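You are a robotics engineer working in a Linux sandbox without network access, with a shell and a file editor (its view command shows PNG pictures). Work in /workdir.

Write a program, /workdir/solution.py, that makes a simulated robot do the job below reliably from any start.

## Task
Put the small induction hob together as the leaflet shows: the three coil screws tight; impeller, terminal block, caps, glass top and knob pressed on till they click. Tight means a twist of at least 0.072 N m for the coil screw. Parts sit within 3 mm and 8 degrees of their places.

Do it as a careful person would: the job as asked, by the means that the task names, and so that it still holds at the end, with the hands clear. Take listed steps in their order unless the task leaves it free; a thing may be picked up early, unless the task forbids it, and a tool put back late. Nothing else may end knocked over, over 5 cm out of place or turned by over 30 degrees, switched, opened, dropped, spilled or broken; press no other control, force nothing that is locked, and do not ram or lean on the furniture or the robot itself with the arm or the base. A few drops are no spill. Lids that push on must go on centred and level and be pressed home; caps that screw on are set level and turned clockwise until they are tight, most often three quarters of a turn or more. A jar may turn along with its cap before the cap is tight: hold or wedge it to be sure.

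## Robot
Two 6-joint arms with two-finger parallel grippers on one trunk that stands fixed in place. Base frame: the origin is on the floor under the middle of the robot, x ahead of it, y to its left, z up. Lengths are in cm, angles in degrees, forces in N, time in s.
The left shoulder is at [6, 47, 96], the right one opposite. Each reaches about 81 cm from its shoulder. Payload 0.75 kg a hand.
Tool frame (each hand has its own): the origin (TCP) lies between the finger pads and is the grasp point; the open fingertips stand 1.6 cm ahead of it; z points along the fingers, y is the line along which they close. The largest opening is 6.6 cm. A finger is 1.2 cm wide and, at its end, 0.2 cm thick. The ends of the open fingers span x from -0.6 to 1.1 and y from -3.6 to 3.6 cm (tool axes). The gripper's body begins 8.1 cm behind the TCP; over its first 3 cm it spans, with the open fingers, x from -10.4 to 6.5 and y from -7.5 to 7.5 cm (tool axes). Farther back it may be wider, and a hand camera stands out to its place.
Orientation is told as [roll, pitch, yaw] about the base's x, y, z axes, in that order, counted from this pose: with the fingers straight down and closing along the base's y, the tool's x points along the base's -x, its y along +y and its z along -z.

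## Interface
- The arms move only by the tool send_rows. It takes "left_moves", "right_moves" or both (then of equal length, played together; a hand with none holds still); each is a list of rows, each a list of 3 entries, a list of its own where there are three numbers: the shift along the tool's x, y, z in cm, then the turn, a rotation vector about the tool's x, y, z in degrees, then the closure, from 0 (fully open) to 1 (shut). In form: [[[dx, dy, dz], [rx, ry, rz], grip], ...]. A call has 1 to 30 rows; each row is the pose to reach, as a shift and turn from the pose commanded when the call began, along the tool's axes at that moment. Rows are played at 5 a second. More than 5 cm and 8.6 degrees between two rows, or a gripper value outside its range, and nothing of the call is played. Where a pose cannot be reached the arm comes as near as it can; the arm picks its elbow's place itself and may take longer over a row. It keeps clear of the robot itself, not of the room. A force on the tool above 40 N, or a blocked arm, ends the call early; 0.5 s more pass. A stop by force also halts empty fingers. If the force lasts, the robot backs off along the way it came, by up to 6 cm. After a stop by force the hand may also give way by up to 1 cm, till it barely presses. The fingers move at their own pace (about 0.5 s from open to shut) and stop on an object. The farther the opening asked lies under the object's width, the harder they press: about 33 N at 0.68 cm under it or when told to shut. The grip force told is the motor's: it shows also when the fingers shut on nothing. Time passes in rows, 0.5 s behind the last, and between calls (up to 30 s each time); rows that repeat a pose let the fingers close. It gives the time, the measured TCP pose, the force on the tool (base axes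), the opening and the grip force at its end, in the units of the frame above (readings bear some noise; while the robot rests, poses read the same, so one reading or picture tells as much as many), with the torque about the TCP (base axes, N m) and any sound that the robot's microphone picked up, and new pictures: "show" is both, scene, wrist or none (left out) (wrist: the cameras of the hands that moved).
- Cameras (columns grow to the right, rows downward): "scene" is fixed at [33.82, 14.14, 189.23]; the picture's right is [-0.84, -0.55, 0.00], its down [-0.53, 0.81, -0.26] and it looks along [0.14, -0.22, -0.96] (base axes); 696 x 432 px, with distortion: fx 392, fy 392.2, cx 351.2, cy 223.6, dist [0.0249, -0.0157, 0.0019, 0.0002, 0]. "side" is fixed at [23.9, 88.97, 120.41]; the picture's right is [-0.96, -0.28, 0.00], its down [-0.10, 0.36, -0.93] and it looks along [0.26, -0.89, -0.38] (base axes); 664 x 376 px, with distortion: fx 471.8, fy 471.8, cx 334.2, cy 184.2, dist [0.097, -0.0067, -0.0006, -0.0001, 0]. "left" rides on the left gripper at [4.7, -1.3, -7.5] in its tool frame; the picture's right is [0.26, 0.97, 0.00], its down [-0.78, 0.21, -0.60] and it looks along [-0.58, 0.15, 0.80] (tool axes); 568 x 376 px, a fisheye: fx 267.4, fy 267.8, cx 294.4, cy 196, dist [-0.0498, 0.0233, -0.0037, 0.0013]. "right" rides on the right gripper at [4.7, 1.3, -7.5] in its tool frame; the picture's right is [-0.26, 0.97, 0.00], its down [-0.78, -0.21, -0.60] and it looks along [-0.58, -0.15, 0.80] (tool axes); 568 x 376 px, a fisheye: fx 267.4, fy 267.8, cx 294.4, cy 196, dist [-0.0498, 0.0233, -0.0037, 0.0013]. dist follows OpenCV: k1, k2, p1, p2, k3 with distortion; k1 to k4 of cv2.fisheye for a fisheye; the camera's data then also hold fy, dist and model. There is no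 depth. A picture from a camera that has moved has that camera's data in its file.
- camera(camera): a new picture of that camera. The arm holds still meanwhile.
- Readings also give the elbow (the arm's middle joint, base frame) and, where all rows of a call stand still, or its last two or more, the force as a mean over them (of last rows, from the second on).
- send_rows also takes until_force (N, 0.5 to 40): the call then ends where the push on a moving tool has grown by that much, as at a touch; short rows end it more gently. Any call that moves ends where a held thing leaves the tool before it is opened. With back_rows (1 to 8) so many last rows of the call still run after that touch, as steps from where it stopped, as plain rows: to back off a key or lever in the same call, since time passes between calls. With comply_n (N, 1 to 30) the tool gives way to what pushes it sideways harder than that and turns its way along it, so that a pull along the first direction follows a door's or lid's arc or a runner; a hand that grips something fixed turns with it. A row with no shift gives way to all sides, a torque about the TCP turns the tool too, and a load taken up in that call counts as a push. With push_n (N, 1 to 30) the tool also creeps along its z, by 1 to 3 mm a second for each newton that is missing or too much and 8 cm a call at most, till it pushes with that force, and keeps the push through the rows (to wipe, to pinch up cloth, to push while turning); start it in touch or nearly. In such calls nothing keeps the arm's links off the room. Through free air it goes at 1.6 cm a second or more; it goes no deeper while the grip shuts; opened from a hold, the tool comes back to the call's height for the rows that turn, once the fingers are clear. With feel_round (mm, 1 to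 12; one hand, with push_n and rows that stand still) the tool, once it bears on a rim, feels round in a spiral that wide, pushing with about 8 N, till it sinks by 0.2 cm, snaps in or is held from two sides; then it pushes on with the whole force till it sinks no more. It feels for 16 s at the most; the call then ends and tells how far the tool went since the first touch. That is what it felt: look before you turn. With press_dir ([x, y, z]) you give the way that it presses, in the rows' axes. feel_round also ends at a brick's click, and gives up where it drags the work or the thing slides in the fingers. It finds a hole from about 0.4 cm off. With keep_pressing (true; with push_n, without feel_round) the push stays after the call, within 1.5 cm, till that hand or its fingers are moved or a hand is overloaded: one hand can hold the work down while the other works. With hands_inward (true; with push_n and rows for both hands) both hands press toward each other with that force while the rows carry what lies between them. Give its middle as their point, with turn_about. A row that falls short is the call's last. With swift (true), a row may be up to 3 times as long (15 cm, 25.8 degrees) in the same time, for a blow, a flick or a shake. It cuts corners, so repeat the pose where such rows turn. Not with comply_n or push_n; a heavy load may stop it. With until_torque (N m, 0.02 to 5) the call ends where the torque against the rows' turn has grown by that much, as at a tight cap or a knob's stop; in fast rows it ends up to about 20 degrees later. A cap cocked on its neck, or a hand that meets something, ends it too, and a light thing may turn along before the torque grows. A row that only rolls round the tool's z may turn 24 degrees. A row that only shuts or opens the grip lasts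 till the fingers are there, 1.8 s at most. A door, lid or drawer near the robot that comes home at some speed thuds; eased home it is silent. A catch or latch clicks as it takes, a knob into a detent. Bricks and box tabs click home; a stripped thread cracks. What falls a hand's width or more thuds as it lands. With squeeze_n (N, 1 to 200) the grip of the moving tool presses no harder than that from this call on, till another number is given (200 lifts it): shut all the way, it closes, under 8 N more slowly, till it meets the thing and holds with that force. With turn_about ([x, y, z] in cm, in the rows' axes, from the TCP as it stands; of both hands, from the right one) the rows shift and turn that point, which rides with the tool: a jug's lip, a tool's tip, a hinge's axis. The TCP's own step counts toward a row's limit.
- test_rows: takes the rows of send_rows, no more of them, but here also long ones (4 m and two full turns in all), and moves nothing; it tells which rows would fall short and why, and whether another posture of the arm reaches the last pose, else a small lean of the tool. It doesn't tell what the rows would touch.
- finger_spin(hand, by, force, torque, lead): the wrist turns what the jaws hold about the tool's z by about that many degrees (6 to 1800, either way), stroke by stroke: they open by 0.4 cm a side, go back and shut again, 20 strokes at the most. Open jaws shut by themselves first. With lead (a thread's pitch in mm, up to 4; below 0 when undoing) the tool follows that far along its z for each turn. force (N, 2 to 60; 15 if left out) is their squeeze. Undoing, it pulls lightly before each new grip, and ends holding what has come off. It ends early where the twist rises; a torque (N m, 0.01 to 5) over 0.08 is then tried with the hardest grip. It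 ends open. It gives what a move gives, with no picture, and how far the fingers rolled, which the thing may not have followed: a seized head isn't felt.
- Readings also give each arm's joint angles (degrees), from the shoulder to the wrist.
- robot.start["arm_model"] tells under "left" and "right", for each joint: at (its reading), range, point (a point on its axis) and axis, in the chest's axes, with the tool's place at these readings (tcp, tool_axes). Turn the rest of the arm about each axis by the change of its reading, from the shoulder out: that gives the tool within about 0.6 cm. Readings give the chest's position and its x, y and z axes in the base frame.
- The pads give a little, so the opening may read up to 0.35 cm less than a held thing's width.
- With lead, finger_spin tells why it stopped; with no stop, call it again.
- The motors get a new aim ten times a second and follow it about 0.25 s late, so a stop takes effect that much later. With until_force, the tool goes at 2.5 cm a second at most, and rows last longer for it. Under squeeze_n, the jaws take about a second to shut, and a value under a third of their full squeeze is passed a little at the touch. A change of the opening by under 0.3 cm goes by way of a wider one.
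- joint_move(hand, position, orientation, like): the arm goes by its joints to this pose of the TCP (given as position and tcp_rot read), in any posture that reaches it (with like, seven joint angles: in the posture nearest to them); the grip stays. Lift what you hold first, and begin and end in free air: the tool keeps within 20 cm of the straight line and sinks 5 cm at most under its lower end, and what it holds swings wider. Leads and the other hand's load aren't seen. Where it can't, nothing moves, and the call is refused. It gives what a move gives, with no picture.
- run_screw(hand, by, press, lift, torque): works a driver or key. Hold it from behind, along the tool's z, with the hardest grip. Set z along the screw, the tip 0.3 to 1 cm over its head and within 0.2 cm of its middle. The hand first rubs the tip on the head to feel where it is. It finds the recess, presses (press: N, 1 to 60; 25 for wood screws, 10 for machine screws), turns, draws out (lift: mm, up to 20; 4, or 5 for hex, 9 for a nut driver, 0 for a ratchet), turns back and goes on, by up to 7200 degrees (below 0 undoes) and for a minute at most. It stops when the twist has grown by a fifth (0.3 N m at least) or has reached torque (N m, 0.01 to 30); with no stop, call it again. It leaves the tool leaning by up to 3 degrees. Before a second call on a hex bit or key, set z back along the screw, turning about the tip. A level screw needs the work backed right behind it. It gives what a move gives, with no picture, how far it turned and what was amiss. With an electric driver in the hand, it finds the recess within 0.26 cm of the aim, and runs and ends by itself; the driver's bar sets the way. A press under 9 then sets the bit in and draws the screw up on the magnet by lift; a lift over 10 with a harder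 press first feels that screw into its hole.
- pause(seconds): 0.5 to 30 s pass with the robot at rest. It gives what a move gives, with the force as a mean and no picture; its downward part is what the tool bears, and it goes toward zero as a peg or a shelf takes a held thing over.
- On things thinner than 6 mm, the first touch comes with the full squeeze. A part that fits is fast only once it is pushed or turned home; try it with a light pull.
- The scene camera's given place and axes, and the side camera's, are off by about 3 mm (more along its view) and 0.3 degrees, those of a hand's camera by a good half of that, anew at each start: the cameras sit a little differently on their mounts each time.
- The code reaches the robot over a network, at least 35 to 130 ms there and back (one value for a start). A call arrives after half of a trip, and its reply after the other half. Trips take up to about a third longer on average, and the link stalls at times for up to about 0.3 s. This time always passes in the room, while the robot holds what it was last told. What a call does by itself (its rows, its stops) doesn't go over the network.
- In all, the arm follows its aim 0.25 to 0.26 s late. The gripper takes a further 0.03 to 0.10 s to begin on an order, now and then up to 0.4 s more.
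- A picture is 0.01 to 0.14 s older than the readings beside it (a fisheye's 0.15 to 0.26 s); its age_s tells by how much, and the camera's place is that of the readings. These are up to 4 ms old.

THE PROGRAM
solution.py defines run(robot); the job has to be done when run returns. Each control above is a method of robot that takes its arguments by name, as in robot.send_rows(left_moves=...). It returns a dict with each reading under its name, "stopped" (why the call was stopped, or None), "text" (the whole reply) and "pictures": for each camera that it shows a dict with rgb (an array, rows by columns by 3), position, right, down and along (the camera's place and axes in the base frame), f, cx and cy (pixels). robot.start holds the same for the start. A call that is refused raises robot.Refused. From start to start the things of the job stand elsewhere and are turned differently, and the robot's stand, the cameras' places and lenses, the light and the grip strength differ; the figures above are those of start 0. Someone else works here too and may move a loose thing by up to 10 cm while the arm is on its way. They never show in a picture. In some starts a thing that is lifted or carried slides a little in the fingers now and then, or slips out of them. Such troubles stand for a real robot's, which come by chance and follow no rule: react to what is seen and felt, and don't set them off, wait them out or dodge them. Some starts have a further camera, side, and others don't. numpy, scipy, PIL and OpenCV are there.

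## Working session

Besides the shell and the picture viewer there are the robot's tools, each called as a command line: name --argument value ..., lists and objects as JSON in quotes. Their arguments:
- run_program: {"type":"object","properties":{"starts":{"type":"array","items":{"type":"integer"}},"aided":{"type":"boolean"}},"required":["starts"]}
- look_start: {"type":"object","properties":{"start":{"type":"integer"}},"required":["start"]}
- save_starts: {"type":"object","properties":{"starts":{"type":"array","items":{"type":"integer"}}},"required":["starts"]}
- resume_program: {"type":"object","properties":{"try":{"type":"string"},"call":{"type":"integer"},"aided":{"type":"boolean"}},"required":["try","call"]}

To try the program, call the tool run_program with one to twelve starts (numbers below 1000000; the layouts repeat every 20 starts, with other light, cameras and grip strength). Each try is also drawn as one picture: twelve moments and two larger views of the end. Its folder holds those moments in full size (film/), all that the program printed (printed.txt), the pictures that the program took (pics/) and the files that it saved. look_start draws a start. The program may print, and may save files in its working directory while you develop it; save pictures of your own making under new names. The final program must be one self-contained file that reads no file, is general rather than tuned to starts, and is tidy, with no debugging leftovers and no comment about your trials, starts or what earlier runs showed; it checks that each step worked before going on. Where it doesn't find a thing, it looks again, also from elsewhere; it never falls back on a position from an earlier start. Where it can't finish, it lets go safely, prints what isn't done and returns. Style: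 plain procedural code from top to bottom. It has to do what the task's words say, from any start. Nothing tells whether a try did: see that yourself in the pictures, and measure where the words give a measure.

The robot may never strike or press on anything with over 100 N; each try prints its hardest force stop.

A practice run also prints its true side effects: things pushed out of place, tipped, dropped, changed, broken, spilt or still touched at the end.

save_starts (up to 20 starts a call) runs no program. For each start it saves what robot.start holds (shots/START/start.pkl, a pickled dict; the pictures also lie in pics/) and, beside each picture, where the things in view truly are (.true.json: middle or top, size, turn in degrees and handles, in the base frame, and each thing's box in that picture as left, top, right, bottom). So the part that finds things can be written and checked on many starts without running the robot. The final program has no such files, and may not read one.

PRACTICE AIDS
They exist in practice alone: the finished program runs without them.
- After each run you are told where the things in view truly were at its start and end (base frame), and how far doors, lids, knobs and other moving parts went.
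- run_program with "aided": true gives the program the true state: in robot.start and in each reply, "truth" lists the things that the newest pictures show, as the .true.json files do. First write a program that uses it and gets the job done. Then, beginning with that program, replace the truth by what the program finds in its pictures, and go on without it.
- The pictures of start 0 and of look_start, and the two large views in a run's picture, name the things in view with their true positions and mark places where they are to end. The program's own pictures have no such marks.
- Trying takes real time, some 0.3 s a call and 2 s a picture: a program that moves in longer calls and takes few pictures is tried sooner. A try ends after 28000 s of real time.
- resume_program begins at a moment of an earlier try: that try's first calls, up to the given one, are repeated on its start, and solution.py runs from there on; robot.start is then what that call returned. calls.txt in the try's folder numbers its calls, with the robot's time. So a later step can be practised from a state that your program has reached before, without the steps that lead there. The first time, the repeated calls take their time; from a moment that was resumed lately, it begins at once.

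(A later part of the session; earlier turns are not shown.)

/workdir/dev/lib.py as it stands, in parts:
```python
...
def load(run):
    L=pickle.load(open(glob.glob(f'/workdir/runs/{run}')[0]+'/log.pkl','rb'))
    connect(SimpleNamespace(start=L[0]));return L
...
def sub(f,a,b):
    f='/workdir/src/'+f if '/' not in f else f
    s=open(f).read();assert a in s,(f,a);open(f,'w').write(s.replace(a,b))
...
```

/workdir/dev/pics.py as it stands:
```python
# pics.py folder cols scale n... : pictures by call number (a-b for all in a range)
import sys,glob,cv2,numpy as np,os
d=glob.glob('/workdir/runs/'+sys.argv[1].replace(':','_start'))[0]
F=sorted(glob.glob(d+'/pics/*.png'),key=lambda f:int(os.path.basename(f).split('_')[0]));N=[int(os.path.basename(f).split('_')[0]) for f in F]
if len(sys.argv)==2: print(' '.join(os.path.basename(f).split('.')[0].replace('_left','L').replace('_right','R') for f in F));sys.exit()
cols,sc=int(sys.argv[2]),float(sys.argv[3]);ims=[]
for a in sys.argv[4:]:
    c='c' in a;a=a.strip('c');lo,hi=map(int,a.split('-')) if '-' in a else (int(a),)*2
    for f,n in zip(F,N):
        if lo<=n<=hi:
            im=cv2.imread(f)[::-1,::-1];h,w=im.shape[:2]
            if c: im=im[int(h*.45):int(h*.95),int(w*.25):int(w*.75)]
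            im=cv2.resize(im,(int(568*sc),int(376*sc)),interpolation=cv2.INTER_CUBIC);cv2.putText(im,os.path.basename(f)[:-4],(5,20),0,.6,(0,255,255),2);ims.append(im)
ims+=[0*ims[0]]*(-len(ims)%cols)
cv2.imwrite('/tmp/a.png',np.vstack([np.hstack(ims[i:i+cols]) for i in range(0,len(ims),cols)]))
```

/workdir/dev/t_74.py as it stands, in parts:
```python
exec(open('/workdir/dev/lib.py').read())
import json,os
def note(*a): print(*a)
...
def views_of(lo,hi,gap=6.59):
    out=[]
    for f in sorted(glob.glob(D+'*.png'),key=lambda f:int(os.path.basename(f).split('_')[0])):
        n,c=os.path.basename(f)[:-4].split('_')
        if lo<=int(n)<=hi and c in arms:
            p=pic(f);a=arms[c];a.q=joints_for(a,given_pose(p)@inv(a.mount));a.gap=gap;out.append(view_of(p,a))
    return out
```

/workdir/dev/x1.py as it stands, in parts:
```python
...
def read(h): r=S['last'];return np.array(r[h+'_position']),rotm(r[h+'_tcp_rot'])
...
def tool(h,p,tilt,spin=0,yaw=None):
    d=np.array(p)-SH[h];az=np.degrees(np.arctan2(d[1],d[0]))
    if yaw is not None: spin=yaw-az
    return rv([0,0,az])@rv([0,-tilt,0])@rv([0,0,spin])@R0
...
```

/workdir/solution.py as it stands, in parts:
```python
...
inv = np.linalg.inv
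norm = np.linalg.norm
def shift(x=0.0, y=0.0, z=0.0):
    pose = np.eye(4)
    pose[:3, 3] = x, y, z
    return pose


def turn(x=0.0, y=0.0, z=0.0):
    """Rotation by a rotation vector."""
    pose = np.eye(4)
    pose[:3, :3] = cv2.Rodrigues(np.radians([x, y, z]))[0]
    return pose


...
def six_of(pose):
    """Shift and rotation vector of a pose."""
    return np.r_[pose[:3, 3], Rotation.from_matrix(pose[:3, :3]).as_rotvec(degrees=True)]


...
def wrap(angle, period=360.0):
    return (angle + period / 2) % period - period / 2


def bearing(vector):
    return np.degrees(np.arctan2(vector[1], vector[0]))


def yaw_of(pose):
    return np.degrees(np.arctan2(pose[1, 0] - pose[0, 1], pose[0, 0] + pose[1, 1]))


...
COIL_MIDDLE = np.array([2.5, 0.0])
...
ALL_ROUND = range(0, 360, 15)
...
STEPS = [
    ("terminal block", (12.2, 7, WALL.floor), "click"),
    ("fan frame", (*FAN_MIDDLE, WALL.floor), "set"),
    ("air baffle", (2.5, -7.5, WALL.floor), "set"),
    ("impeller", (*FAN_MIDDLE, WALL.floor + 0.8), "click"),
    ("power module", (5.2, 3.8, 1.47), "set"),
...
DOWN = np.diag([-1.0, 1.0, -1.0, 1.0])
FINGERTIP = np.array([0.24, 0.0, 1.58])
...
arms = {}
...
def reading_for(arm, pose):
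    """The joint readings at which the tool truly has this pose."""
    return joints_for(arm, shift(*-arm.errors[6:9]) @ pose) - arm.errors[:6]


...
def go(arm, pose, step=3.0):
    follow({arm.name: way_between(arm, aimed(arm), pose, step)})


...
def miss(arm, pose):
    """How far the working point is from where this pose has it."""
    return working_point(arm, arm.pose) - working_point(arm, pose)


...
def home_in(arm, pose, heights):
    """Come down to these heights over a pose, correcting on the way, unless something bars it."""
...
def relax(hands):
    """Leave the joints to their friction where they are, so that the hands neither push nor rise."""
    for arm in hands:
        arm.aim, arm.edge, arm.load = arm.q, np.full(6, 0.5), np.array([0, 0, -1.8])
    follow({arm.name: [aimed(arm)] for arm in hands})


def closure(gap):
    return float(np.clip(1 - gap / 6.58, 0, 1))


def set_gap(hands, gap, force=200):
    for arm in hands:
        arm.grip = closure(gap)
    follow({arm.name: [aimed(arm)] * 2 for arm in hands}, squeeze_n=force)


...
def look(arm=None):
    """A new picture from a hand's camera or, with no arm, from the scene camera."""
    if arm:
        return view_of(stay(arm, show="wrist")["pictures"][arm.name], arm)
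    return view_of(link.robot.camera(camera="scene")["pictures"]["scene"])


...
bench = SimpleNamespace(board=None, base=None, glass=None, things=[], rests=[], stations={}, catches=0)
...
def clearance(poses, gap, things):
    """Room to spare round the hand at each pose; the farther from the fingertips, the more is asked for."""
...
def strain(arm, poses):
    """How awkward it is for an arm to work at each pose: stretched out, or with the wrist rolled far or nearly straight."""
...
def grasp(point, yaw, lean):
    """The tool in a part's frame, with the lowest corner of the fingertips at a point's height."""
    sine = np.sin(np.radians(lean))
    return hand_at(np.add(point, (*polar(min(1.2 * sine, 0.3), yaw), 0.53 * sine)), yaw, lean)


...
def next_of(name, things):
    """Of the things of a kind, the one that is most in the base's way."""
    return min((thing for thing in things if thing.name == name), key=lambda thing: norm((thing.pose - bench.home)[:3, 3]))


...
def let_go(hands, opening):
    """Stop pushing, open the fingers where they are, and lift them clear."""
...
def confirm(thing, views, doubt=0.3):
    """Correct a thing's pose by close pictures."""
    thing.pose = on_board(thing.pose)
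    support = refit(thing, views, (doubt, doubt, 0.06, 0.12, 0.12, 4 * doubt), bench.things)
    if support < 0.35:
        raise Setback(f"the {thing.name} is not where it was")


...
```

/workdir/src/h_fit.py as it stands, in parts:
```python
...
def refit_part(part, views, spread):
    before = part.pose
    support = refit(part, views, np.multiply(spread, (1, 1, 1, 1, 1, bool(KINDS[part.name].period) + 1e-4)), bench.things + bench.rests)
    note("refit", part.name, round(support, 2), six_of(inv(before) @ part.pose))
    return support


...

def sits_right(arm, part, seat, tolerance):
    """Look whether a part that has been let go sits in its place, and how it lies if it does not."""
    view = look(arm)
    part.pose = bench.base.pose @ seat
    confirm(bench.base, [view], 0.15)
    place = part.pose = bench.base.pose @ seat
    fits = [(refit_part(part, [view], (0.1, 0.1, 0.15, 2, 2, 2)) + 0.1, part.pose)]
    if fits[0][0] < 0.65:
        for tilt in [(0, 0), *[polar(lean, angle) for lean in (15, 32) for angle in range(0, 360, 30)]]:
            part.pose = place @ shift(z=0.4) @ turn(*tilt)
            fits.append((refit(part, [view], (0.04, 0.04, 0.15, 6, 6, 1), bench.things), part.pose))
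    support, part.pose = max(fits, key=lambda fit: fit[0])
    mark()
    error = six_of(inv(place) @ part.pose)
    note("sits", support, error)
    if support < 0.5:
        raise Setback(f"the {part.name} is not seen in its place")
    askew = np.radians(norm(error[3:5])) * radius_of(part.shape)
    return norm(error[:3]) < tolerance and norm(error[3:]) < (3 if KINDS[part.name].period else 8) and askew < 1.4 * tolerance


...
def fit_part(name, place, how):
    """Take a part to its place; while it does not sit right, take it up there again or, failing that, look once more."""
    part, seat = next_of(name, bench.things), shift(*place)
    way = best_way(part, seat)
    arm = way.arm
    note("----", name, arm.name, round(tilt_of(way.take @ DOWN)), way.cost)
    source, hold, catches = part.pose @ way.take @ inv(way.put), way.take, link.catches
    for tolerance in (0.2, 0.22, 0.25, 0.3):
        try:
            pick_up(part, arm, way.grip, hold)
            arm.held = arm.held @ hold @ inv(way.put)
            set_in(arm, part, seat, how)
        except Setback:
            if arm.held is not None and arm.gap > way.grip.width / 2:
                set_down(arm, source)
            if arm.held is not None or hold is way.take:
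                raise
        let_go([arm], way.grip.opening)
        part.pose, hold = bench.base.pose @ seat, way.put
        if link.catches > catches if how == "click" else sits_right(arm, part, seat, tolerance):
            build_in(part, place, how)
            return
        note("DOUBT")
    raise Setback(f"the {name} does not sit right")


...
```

```bash
cd /workdir && python - <<'E'
exec(open('dev/lib.py').read())
sub('h_fit.py','''def sits_right(arm, part, seat, tolerance):
    """Look whether a part that has been let go sits in its place, and how it lies if it does not."""
    view = look(arm)
    part.pose = bench.base.pose @ seat
    confirm(bench.base, [view], 0.15)
    place = part.pose = bench.base.pose @ seat
    fits = [(refit_part(part, [view], (0.1, 0.1, 0.15, 2, 2, 2)) + 0.1, part.pose)]
''','''def fit_in_seat(part, seat, view):
    """Correct the base's pose by a picture, and then that of a part taken to sit in it; gives the support for the part."""
    part.pose = bench.base.pose @ seat
    confirm(bench.base, [view], 0.15)
    part.pose = bench.base.pose @ seat
    return refit_part(part, [view], (0.1, 0.1, 0.15, 2, 2, 2))


def right_screw(arm, screw, seat, hold):
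    """While a screw is not seen upright in its hole, pinch it loosely, by turns from either side of the coil's spoke."""
    base = bench.base
    first = wrap(bearing(seat[:2, 3] - COIL_MIDDLE) + 45 - yaw_of(hold @ DOWN), 90)
    for angle in (first, first - np.copysign(90, first)) * 2:
        if fit_in_seat(screw, seat, look(arm)) > 0.55:
            return
        pinch = seat @ shift(z=0.1) @ hold @ shift(*FINGERTIP) @ turn(z=-angle) @ shift(*-FINGERTIP)
        arm.grip = closure(2.6)
        go(arm, shift(z=2.5) @ base.pose @ pinch)
        confirm(base, [look(arm)], 0.15)
        home_in(arm, base.pose @ pinch, (1.9, 1.4, 0.9, 0.4, 0))
        relax([arm])
        note("pinch", angle, miss(arm, base.pose @ pinch), arm.force)
        set_gap([arm], 0.9, 6)
        note("pinched", miss(arm, base.pose @ pinch), arm.force, arm.gap)
        let_go([arm], 2.6)


def sits_right(arm, part, seat, tolerance):
    """Look whether a part that has been let go sits in its place, and how it lies if it does not."""
    view = look(arm)
    fits = [(fit_in_seat(part, seat, view) + 0.1, part.pose)]
    place = bench.base.pose @ seat
''')
sub('h_fit.py','''        part.pose, hold = bench.base.pose @ seat, way.put
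''','''        part.pose, hold = bench.base.pose @ seat, way.put
        if name == "screw":
            right_screw(arm, part, seat, hold)
''')
E
cat > dev/x14.py <<'E'
RESUME='/workdir/dev/data/s74.pkl'
def main():
    arm=arms['right'];part=next_of('screw',bench.things);seat=shift(*STEPS[15][1]);arm.grip=closure(1.5)
    H=[grasp((0,0,.8),y,l) for y in ALL_ROUND for l in (0,8,14)]
    hold=min(H,key=lambda h:norm(six_of(inv(bench.base.pose@seat@h)@arm.pose)[3:]))
    note('hold',six_of(hold@DOWN))
    right_screw(arm,part,seat,hold)
    print(sits_right(arm,part,seat,.2))
E
./mk.sh x14; python dev/names.py solution.py | grep -v "unused local"
cat > /tmp/t5.py <<'E'
exec(open('/workdir/dev/t_74.py').read())
n,a,b=pickle.load(open('/workdir/dev/data/s74.pkl','rb'));arms.update(a);vars(bench).update(b)
v=views_of(988,988,1.5)[0];arm=arms['right'];seat=shift(*STEPS[15][1]);base=bench.base
H=[grasp((0,0,.8),y,l) for y in ALL_ROUND for l in (0,8,14)]
hold=min(H,key=lambda h:norm(six_of(inv(base.pose@seat@h)@v.tool.pose)[3:]))
first = wrap(bearing(seat[:2, 3] - COIL_MIDDLE) + 45 - yaw_of(hold @ DOWN), 90)
print(six_of(hold@DOWN),bearing(seat[:2, 3] - COIL_MIDDLE),first)
for angle in (first, first - np.copysign(90, first)):
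    pinch = seat @ shift(z=0.1) @ hold @ shift(*FINGERTIP) @ turn(z=-angle) @ shift(*-FINGERTIP)
    print(angle,yaw_of(pinch@DOWN),strain(arm,base.pose@pinch),[clearance((base.pose@pinch)[None],g,[base]) for g in(2.6,.9)],reading_for(arm,base.pose@pinch))
print(fit_in_seat(next_of('screw',bench.things),seat,v))
E
python /tmp/t5.py
```

```text
2409 solution.py
unused globals ['say']
redefined look
redefined run
attrs never set ['feet', 'lean', 'opening', 'period', 'tint', 'tip', 'width', 'yaws']
[ -0.13   0.13   2.47   9.42  -3.9  134.73] -120.00000000000001 -30.0
-30.0 105.00000000000001 4.570271110133383 [array([0.08]), array([0.24])] [45.89 61.74 35.78 -1.06 78.28 30.24]
60.0 -165.00000000000003 4.392307349686735 [array([0.3]), array([0.25])] [ 46.21  61.39  36.51  -1.11  77.91 -59.43]
confirm base 0.79 [-0.12  0.06 -0.03  0.03  0.02  0.07]
refit screw 0.33 [ 0.05  0.03  0.   -0.25  0.33  0.  ]
0.33073851893642064
```

resume_program --try "070_start74" --call 988

```text
start 74: the program ran to its end; ended at 1543 s after 64 calls; force stops 0; side effects: none; picture: runs/072_start74/film.png
truly, at the start (base frame, cm): cooling fan frame middle [69.8, -41.5, 76.0], turned -90.0 degrees; green power module middle [49.8, -23.5, 77.1], turned -90.0 degrees; key and display strip middle [39.8, -1.5, 78.1], turned -90.0 degrees; touch key spring middle [52.8, -34.5, 76.0], turned -90.0 degrees; touch key spring middle [52.8, -39.0, 76.0], turned -90.0 degrees; air baffle middle [46.8, -41.5, 76.3], turned -90.0 degrees; induction coil middle [65.4, -25.5, 76.8], turned -90.0 degrees; sensor holder middle [52.8, -43.5, 75.9], turned -90.0 degrees; heat sensor middle [40.8, -32.5, 76.0], turned -90.0 degrees; fan impeller middle [60.3, -41.5, 75.9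], turned -90.0 degrees; red retaining cap middle [39.8, 15.0, 75.8], turned -90.0 degrees; red retaining cap middle [39.8, 19.4, 75.8], turned -90.0 degrees; red retaining cap middle [39.8, 23.8, 75.8], turned -90.0 degrees; red retaining cap middle [39.8, 28.2, 75.8], turned -90.0 degrees; mains terminal block middle [46.8, -34.0, 76.0], turned -90.0 degrees; coil screw middle [40.8, -17.5, 75.8], turned -90.0 degrees
truly, at the end (base frame, cm): cooling fan frame middle [47.1, -13.7, 77.2], turned 180.0 degrees; green power module middle [58.4, -9.8, 77.6], turned 180.0 degrees; key and display strip middle [54.6, 7.2, 81.1], turned 180.0 degrees; touch key spring middle [60.1, 7.2, 80.2], turned 120.0 degrees; touch key spring middle [57.5, 7.2, 80.2], turned 106.0 degrees; air baffle middle [47.1, -7.0, 77.5], turned 180.0 degrees; induction coil middle [54.6, -8.1, 79.4], turned 180.0 degrees; sensor holder middle [52.8, -43.5, 75.9], turned -90.0 degrees; heat sensor middle [40.8, -32.5, 76.0], turned -90.0 degrees; fan impeller middle [47.1, -13.8, 77.9], turned -46.0 degrees; red retaining cap middle [62.3, 7.2, 80.0], turned -165.0 degrees; red retaining cap middle [46.9, 7.3, 80.0], turned 133.0 degrees; red retaining cap middle [52.6, -12.6, 77.5], turned 60.0 degrees; red retaining cap middle [64.1, -7.0, 77.5], turned 101.0 degrees; mains terminal block middle [61.5, -16.8, 77.3], turned 180.0 degrees; coil screw middle [61.5, -3.1, 79.4], turned 88.0 degrees
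SETBACK the screw is not seen in its place
```

```bash
cd /workdir && cp /tmp/solution070.py solution.py; cut -c1-150 runs/072_start74/notes.txt | head -40; python dev/pics.py 072:74; python dev/pics.py 072:74 4 0.8 0-2000c
```

```text
1467 c988 v-1 hold [ -0.1 0.1 2.52 16.47 -6.82 134.17]
1469 c990 v0 confirm base 0.79 [-0.07 0. 0.03 0.08 -0.03 -0.05]
1469 c990 v0 refit screw 0.31 [-0.02 0.04 0.05 -0.29 -0.08 -0. ]
1472 c992 v1 confirm base 0.78 [ 0.05 -0.08 -0.04 0.09 -0. 0.08]
1478 c1000 v1 pinch -30.0 [-0.01 0.07 -0.04] [1. 1.8 0.3]
1481 c1001 v1 pinched [0.07 0.14 0.06] [ 0.27 0.2 -0.24] 1.08
1486 c1006 v2 confirm base 0.8 [-0.06 0.09 -0.01 0.05 -0.05 0.07]
1486 c1006 v2 refit screw 0.21 [-0.02 -0.06 -0.06 0.57 -0.13 -0. ]
1491 c1008 v3 confirm base 0.76 [ 0.03 -0.08 0.01 -0.03 -0.08 -0.14]
1499 c1017 v3 pinch 60.0 [ 0.1 -0.02 0.29] [-0.5 -1.3 -0.8]
1501 c1018 v3 pinched [ 0.07 -0. 0.14] [ 1.82 1.82 -0.63] 1.08
1507 c1023 v4 confirm base 0.78 [-0.05 0.04 0.02 -0. -0.07 0.03]
1507 c1023 v4 refit screw 0.31 [-0.04 0.03 0.05 -0.24 -0.36 0. ]
1512 c1025 v5 confirm base 0.79 [0.06 0. 0.05 0.12 0.03 0.01]
1517 c1031 v5 pinch -30.0 [-0.03 -0.03 0.04] [0.5 0.7 1.2]
1519 c1032 v5 pinched [-0.05 0.04 0.1 ] [-2.75 -2.94 -0.12] 1.12
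1525 c1037 v6 confirm base 0.79 [-0.05 0.01 -0.01 0.03 -0.03 0.09]
1525 c1037 v6 refit screw 0.48 [-0.12 0.02 0.06 -0.21 -1.04 0. ]
1530 c1039 v7 confirm base 0.75 [ 0.04 -0.04 0.02 -0.04 -0.05 -0.13]
1536 c1046 v7 pinch 60.0 [-0.04 -0.1 0.01] [-2. -2. 0.2]
1538 c1047 v7 pinched [-0.09 -0.01 0.05] [-0.07 0.2 -0.72] 0.87
1543 c1052 v8 confirm base 0.78 [-0.07 0.02 0.03 -0.02 -0.05 -0. ]
1543 c1052 v8 refit screw 0.38 [-0.07 -0.01 0.07 0.14 -0.5 0. ]
1543 c1052 v8 sits 0.48 [-0.07 -0.01 0.07 0.14 -0.5 0. ]
1543 c1052 v8 Traceback (most recent call last): File "solution.py", line 2399, in run main() ~~~~^^ File "solution.py", line 2409, in main print(sits
1047R 1049R 1063R 1065R 1080R 1082R 1095R 1097R 1110R
```

View /tmp/a.png

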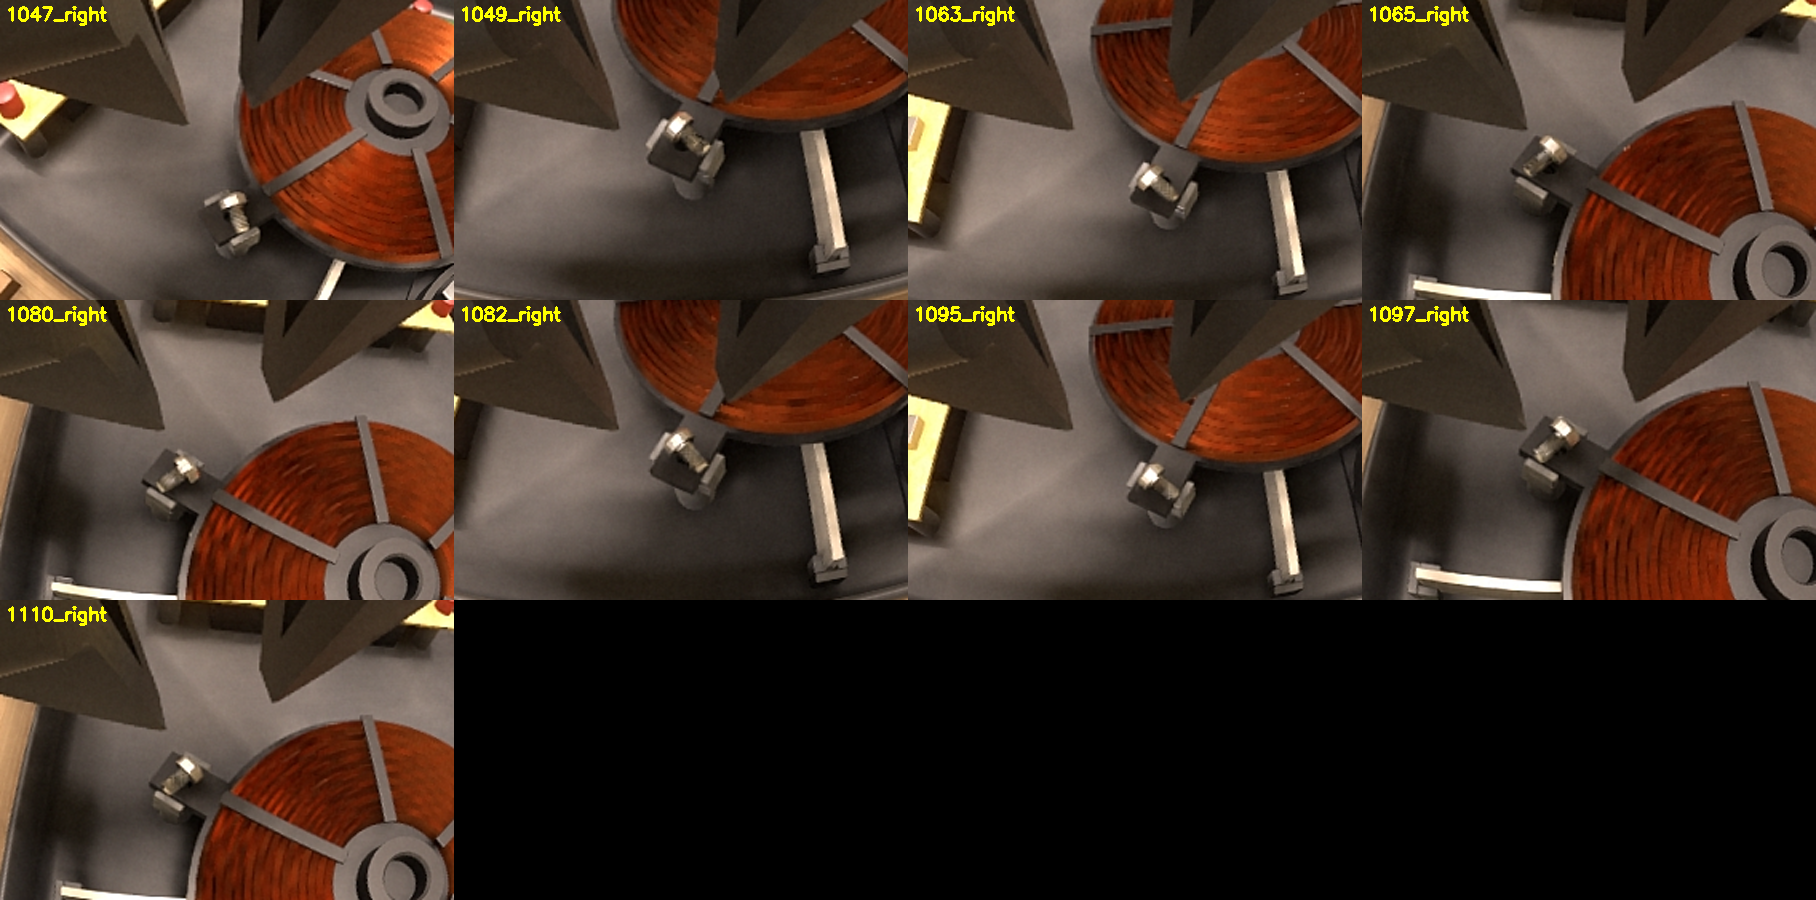

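```bash
cd /workdir && for f in runs/070_start*/solution.py; do cmp solution.py "$f" && echo "same $f"; done; python3 -m py_compile solution.py && echo compiled; wc -l solution.py; grep -nE "open\(|imwrite|np\.save|pickle|truth|\.save\(" solution.py | head
```

```text
same runs/070_start71/solution.py
same runs/070_start72/solution.py
same runs/070_start73/solution.py
same runs/070_start74/solution.py
same runs/070_start75/solution.py
same runs/070_start76/solution.py
same runs/070_start77/solution.py
same runs/070_start78/solution.py
same runs/070_start79/solution.py
same runs/070_start80/solution.py
compiled
2286 solution.py
```

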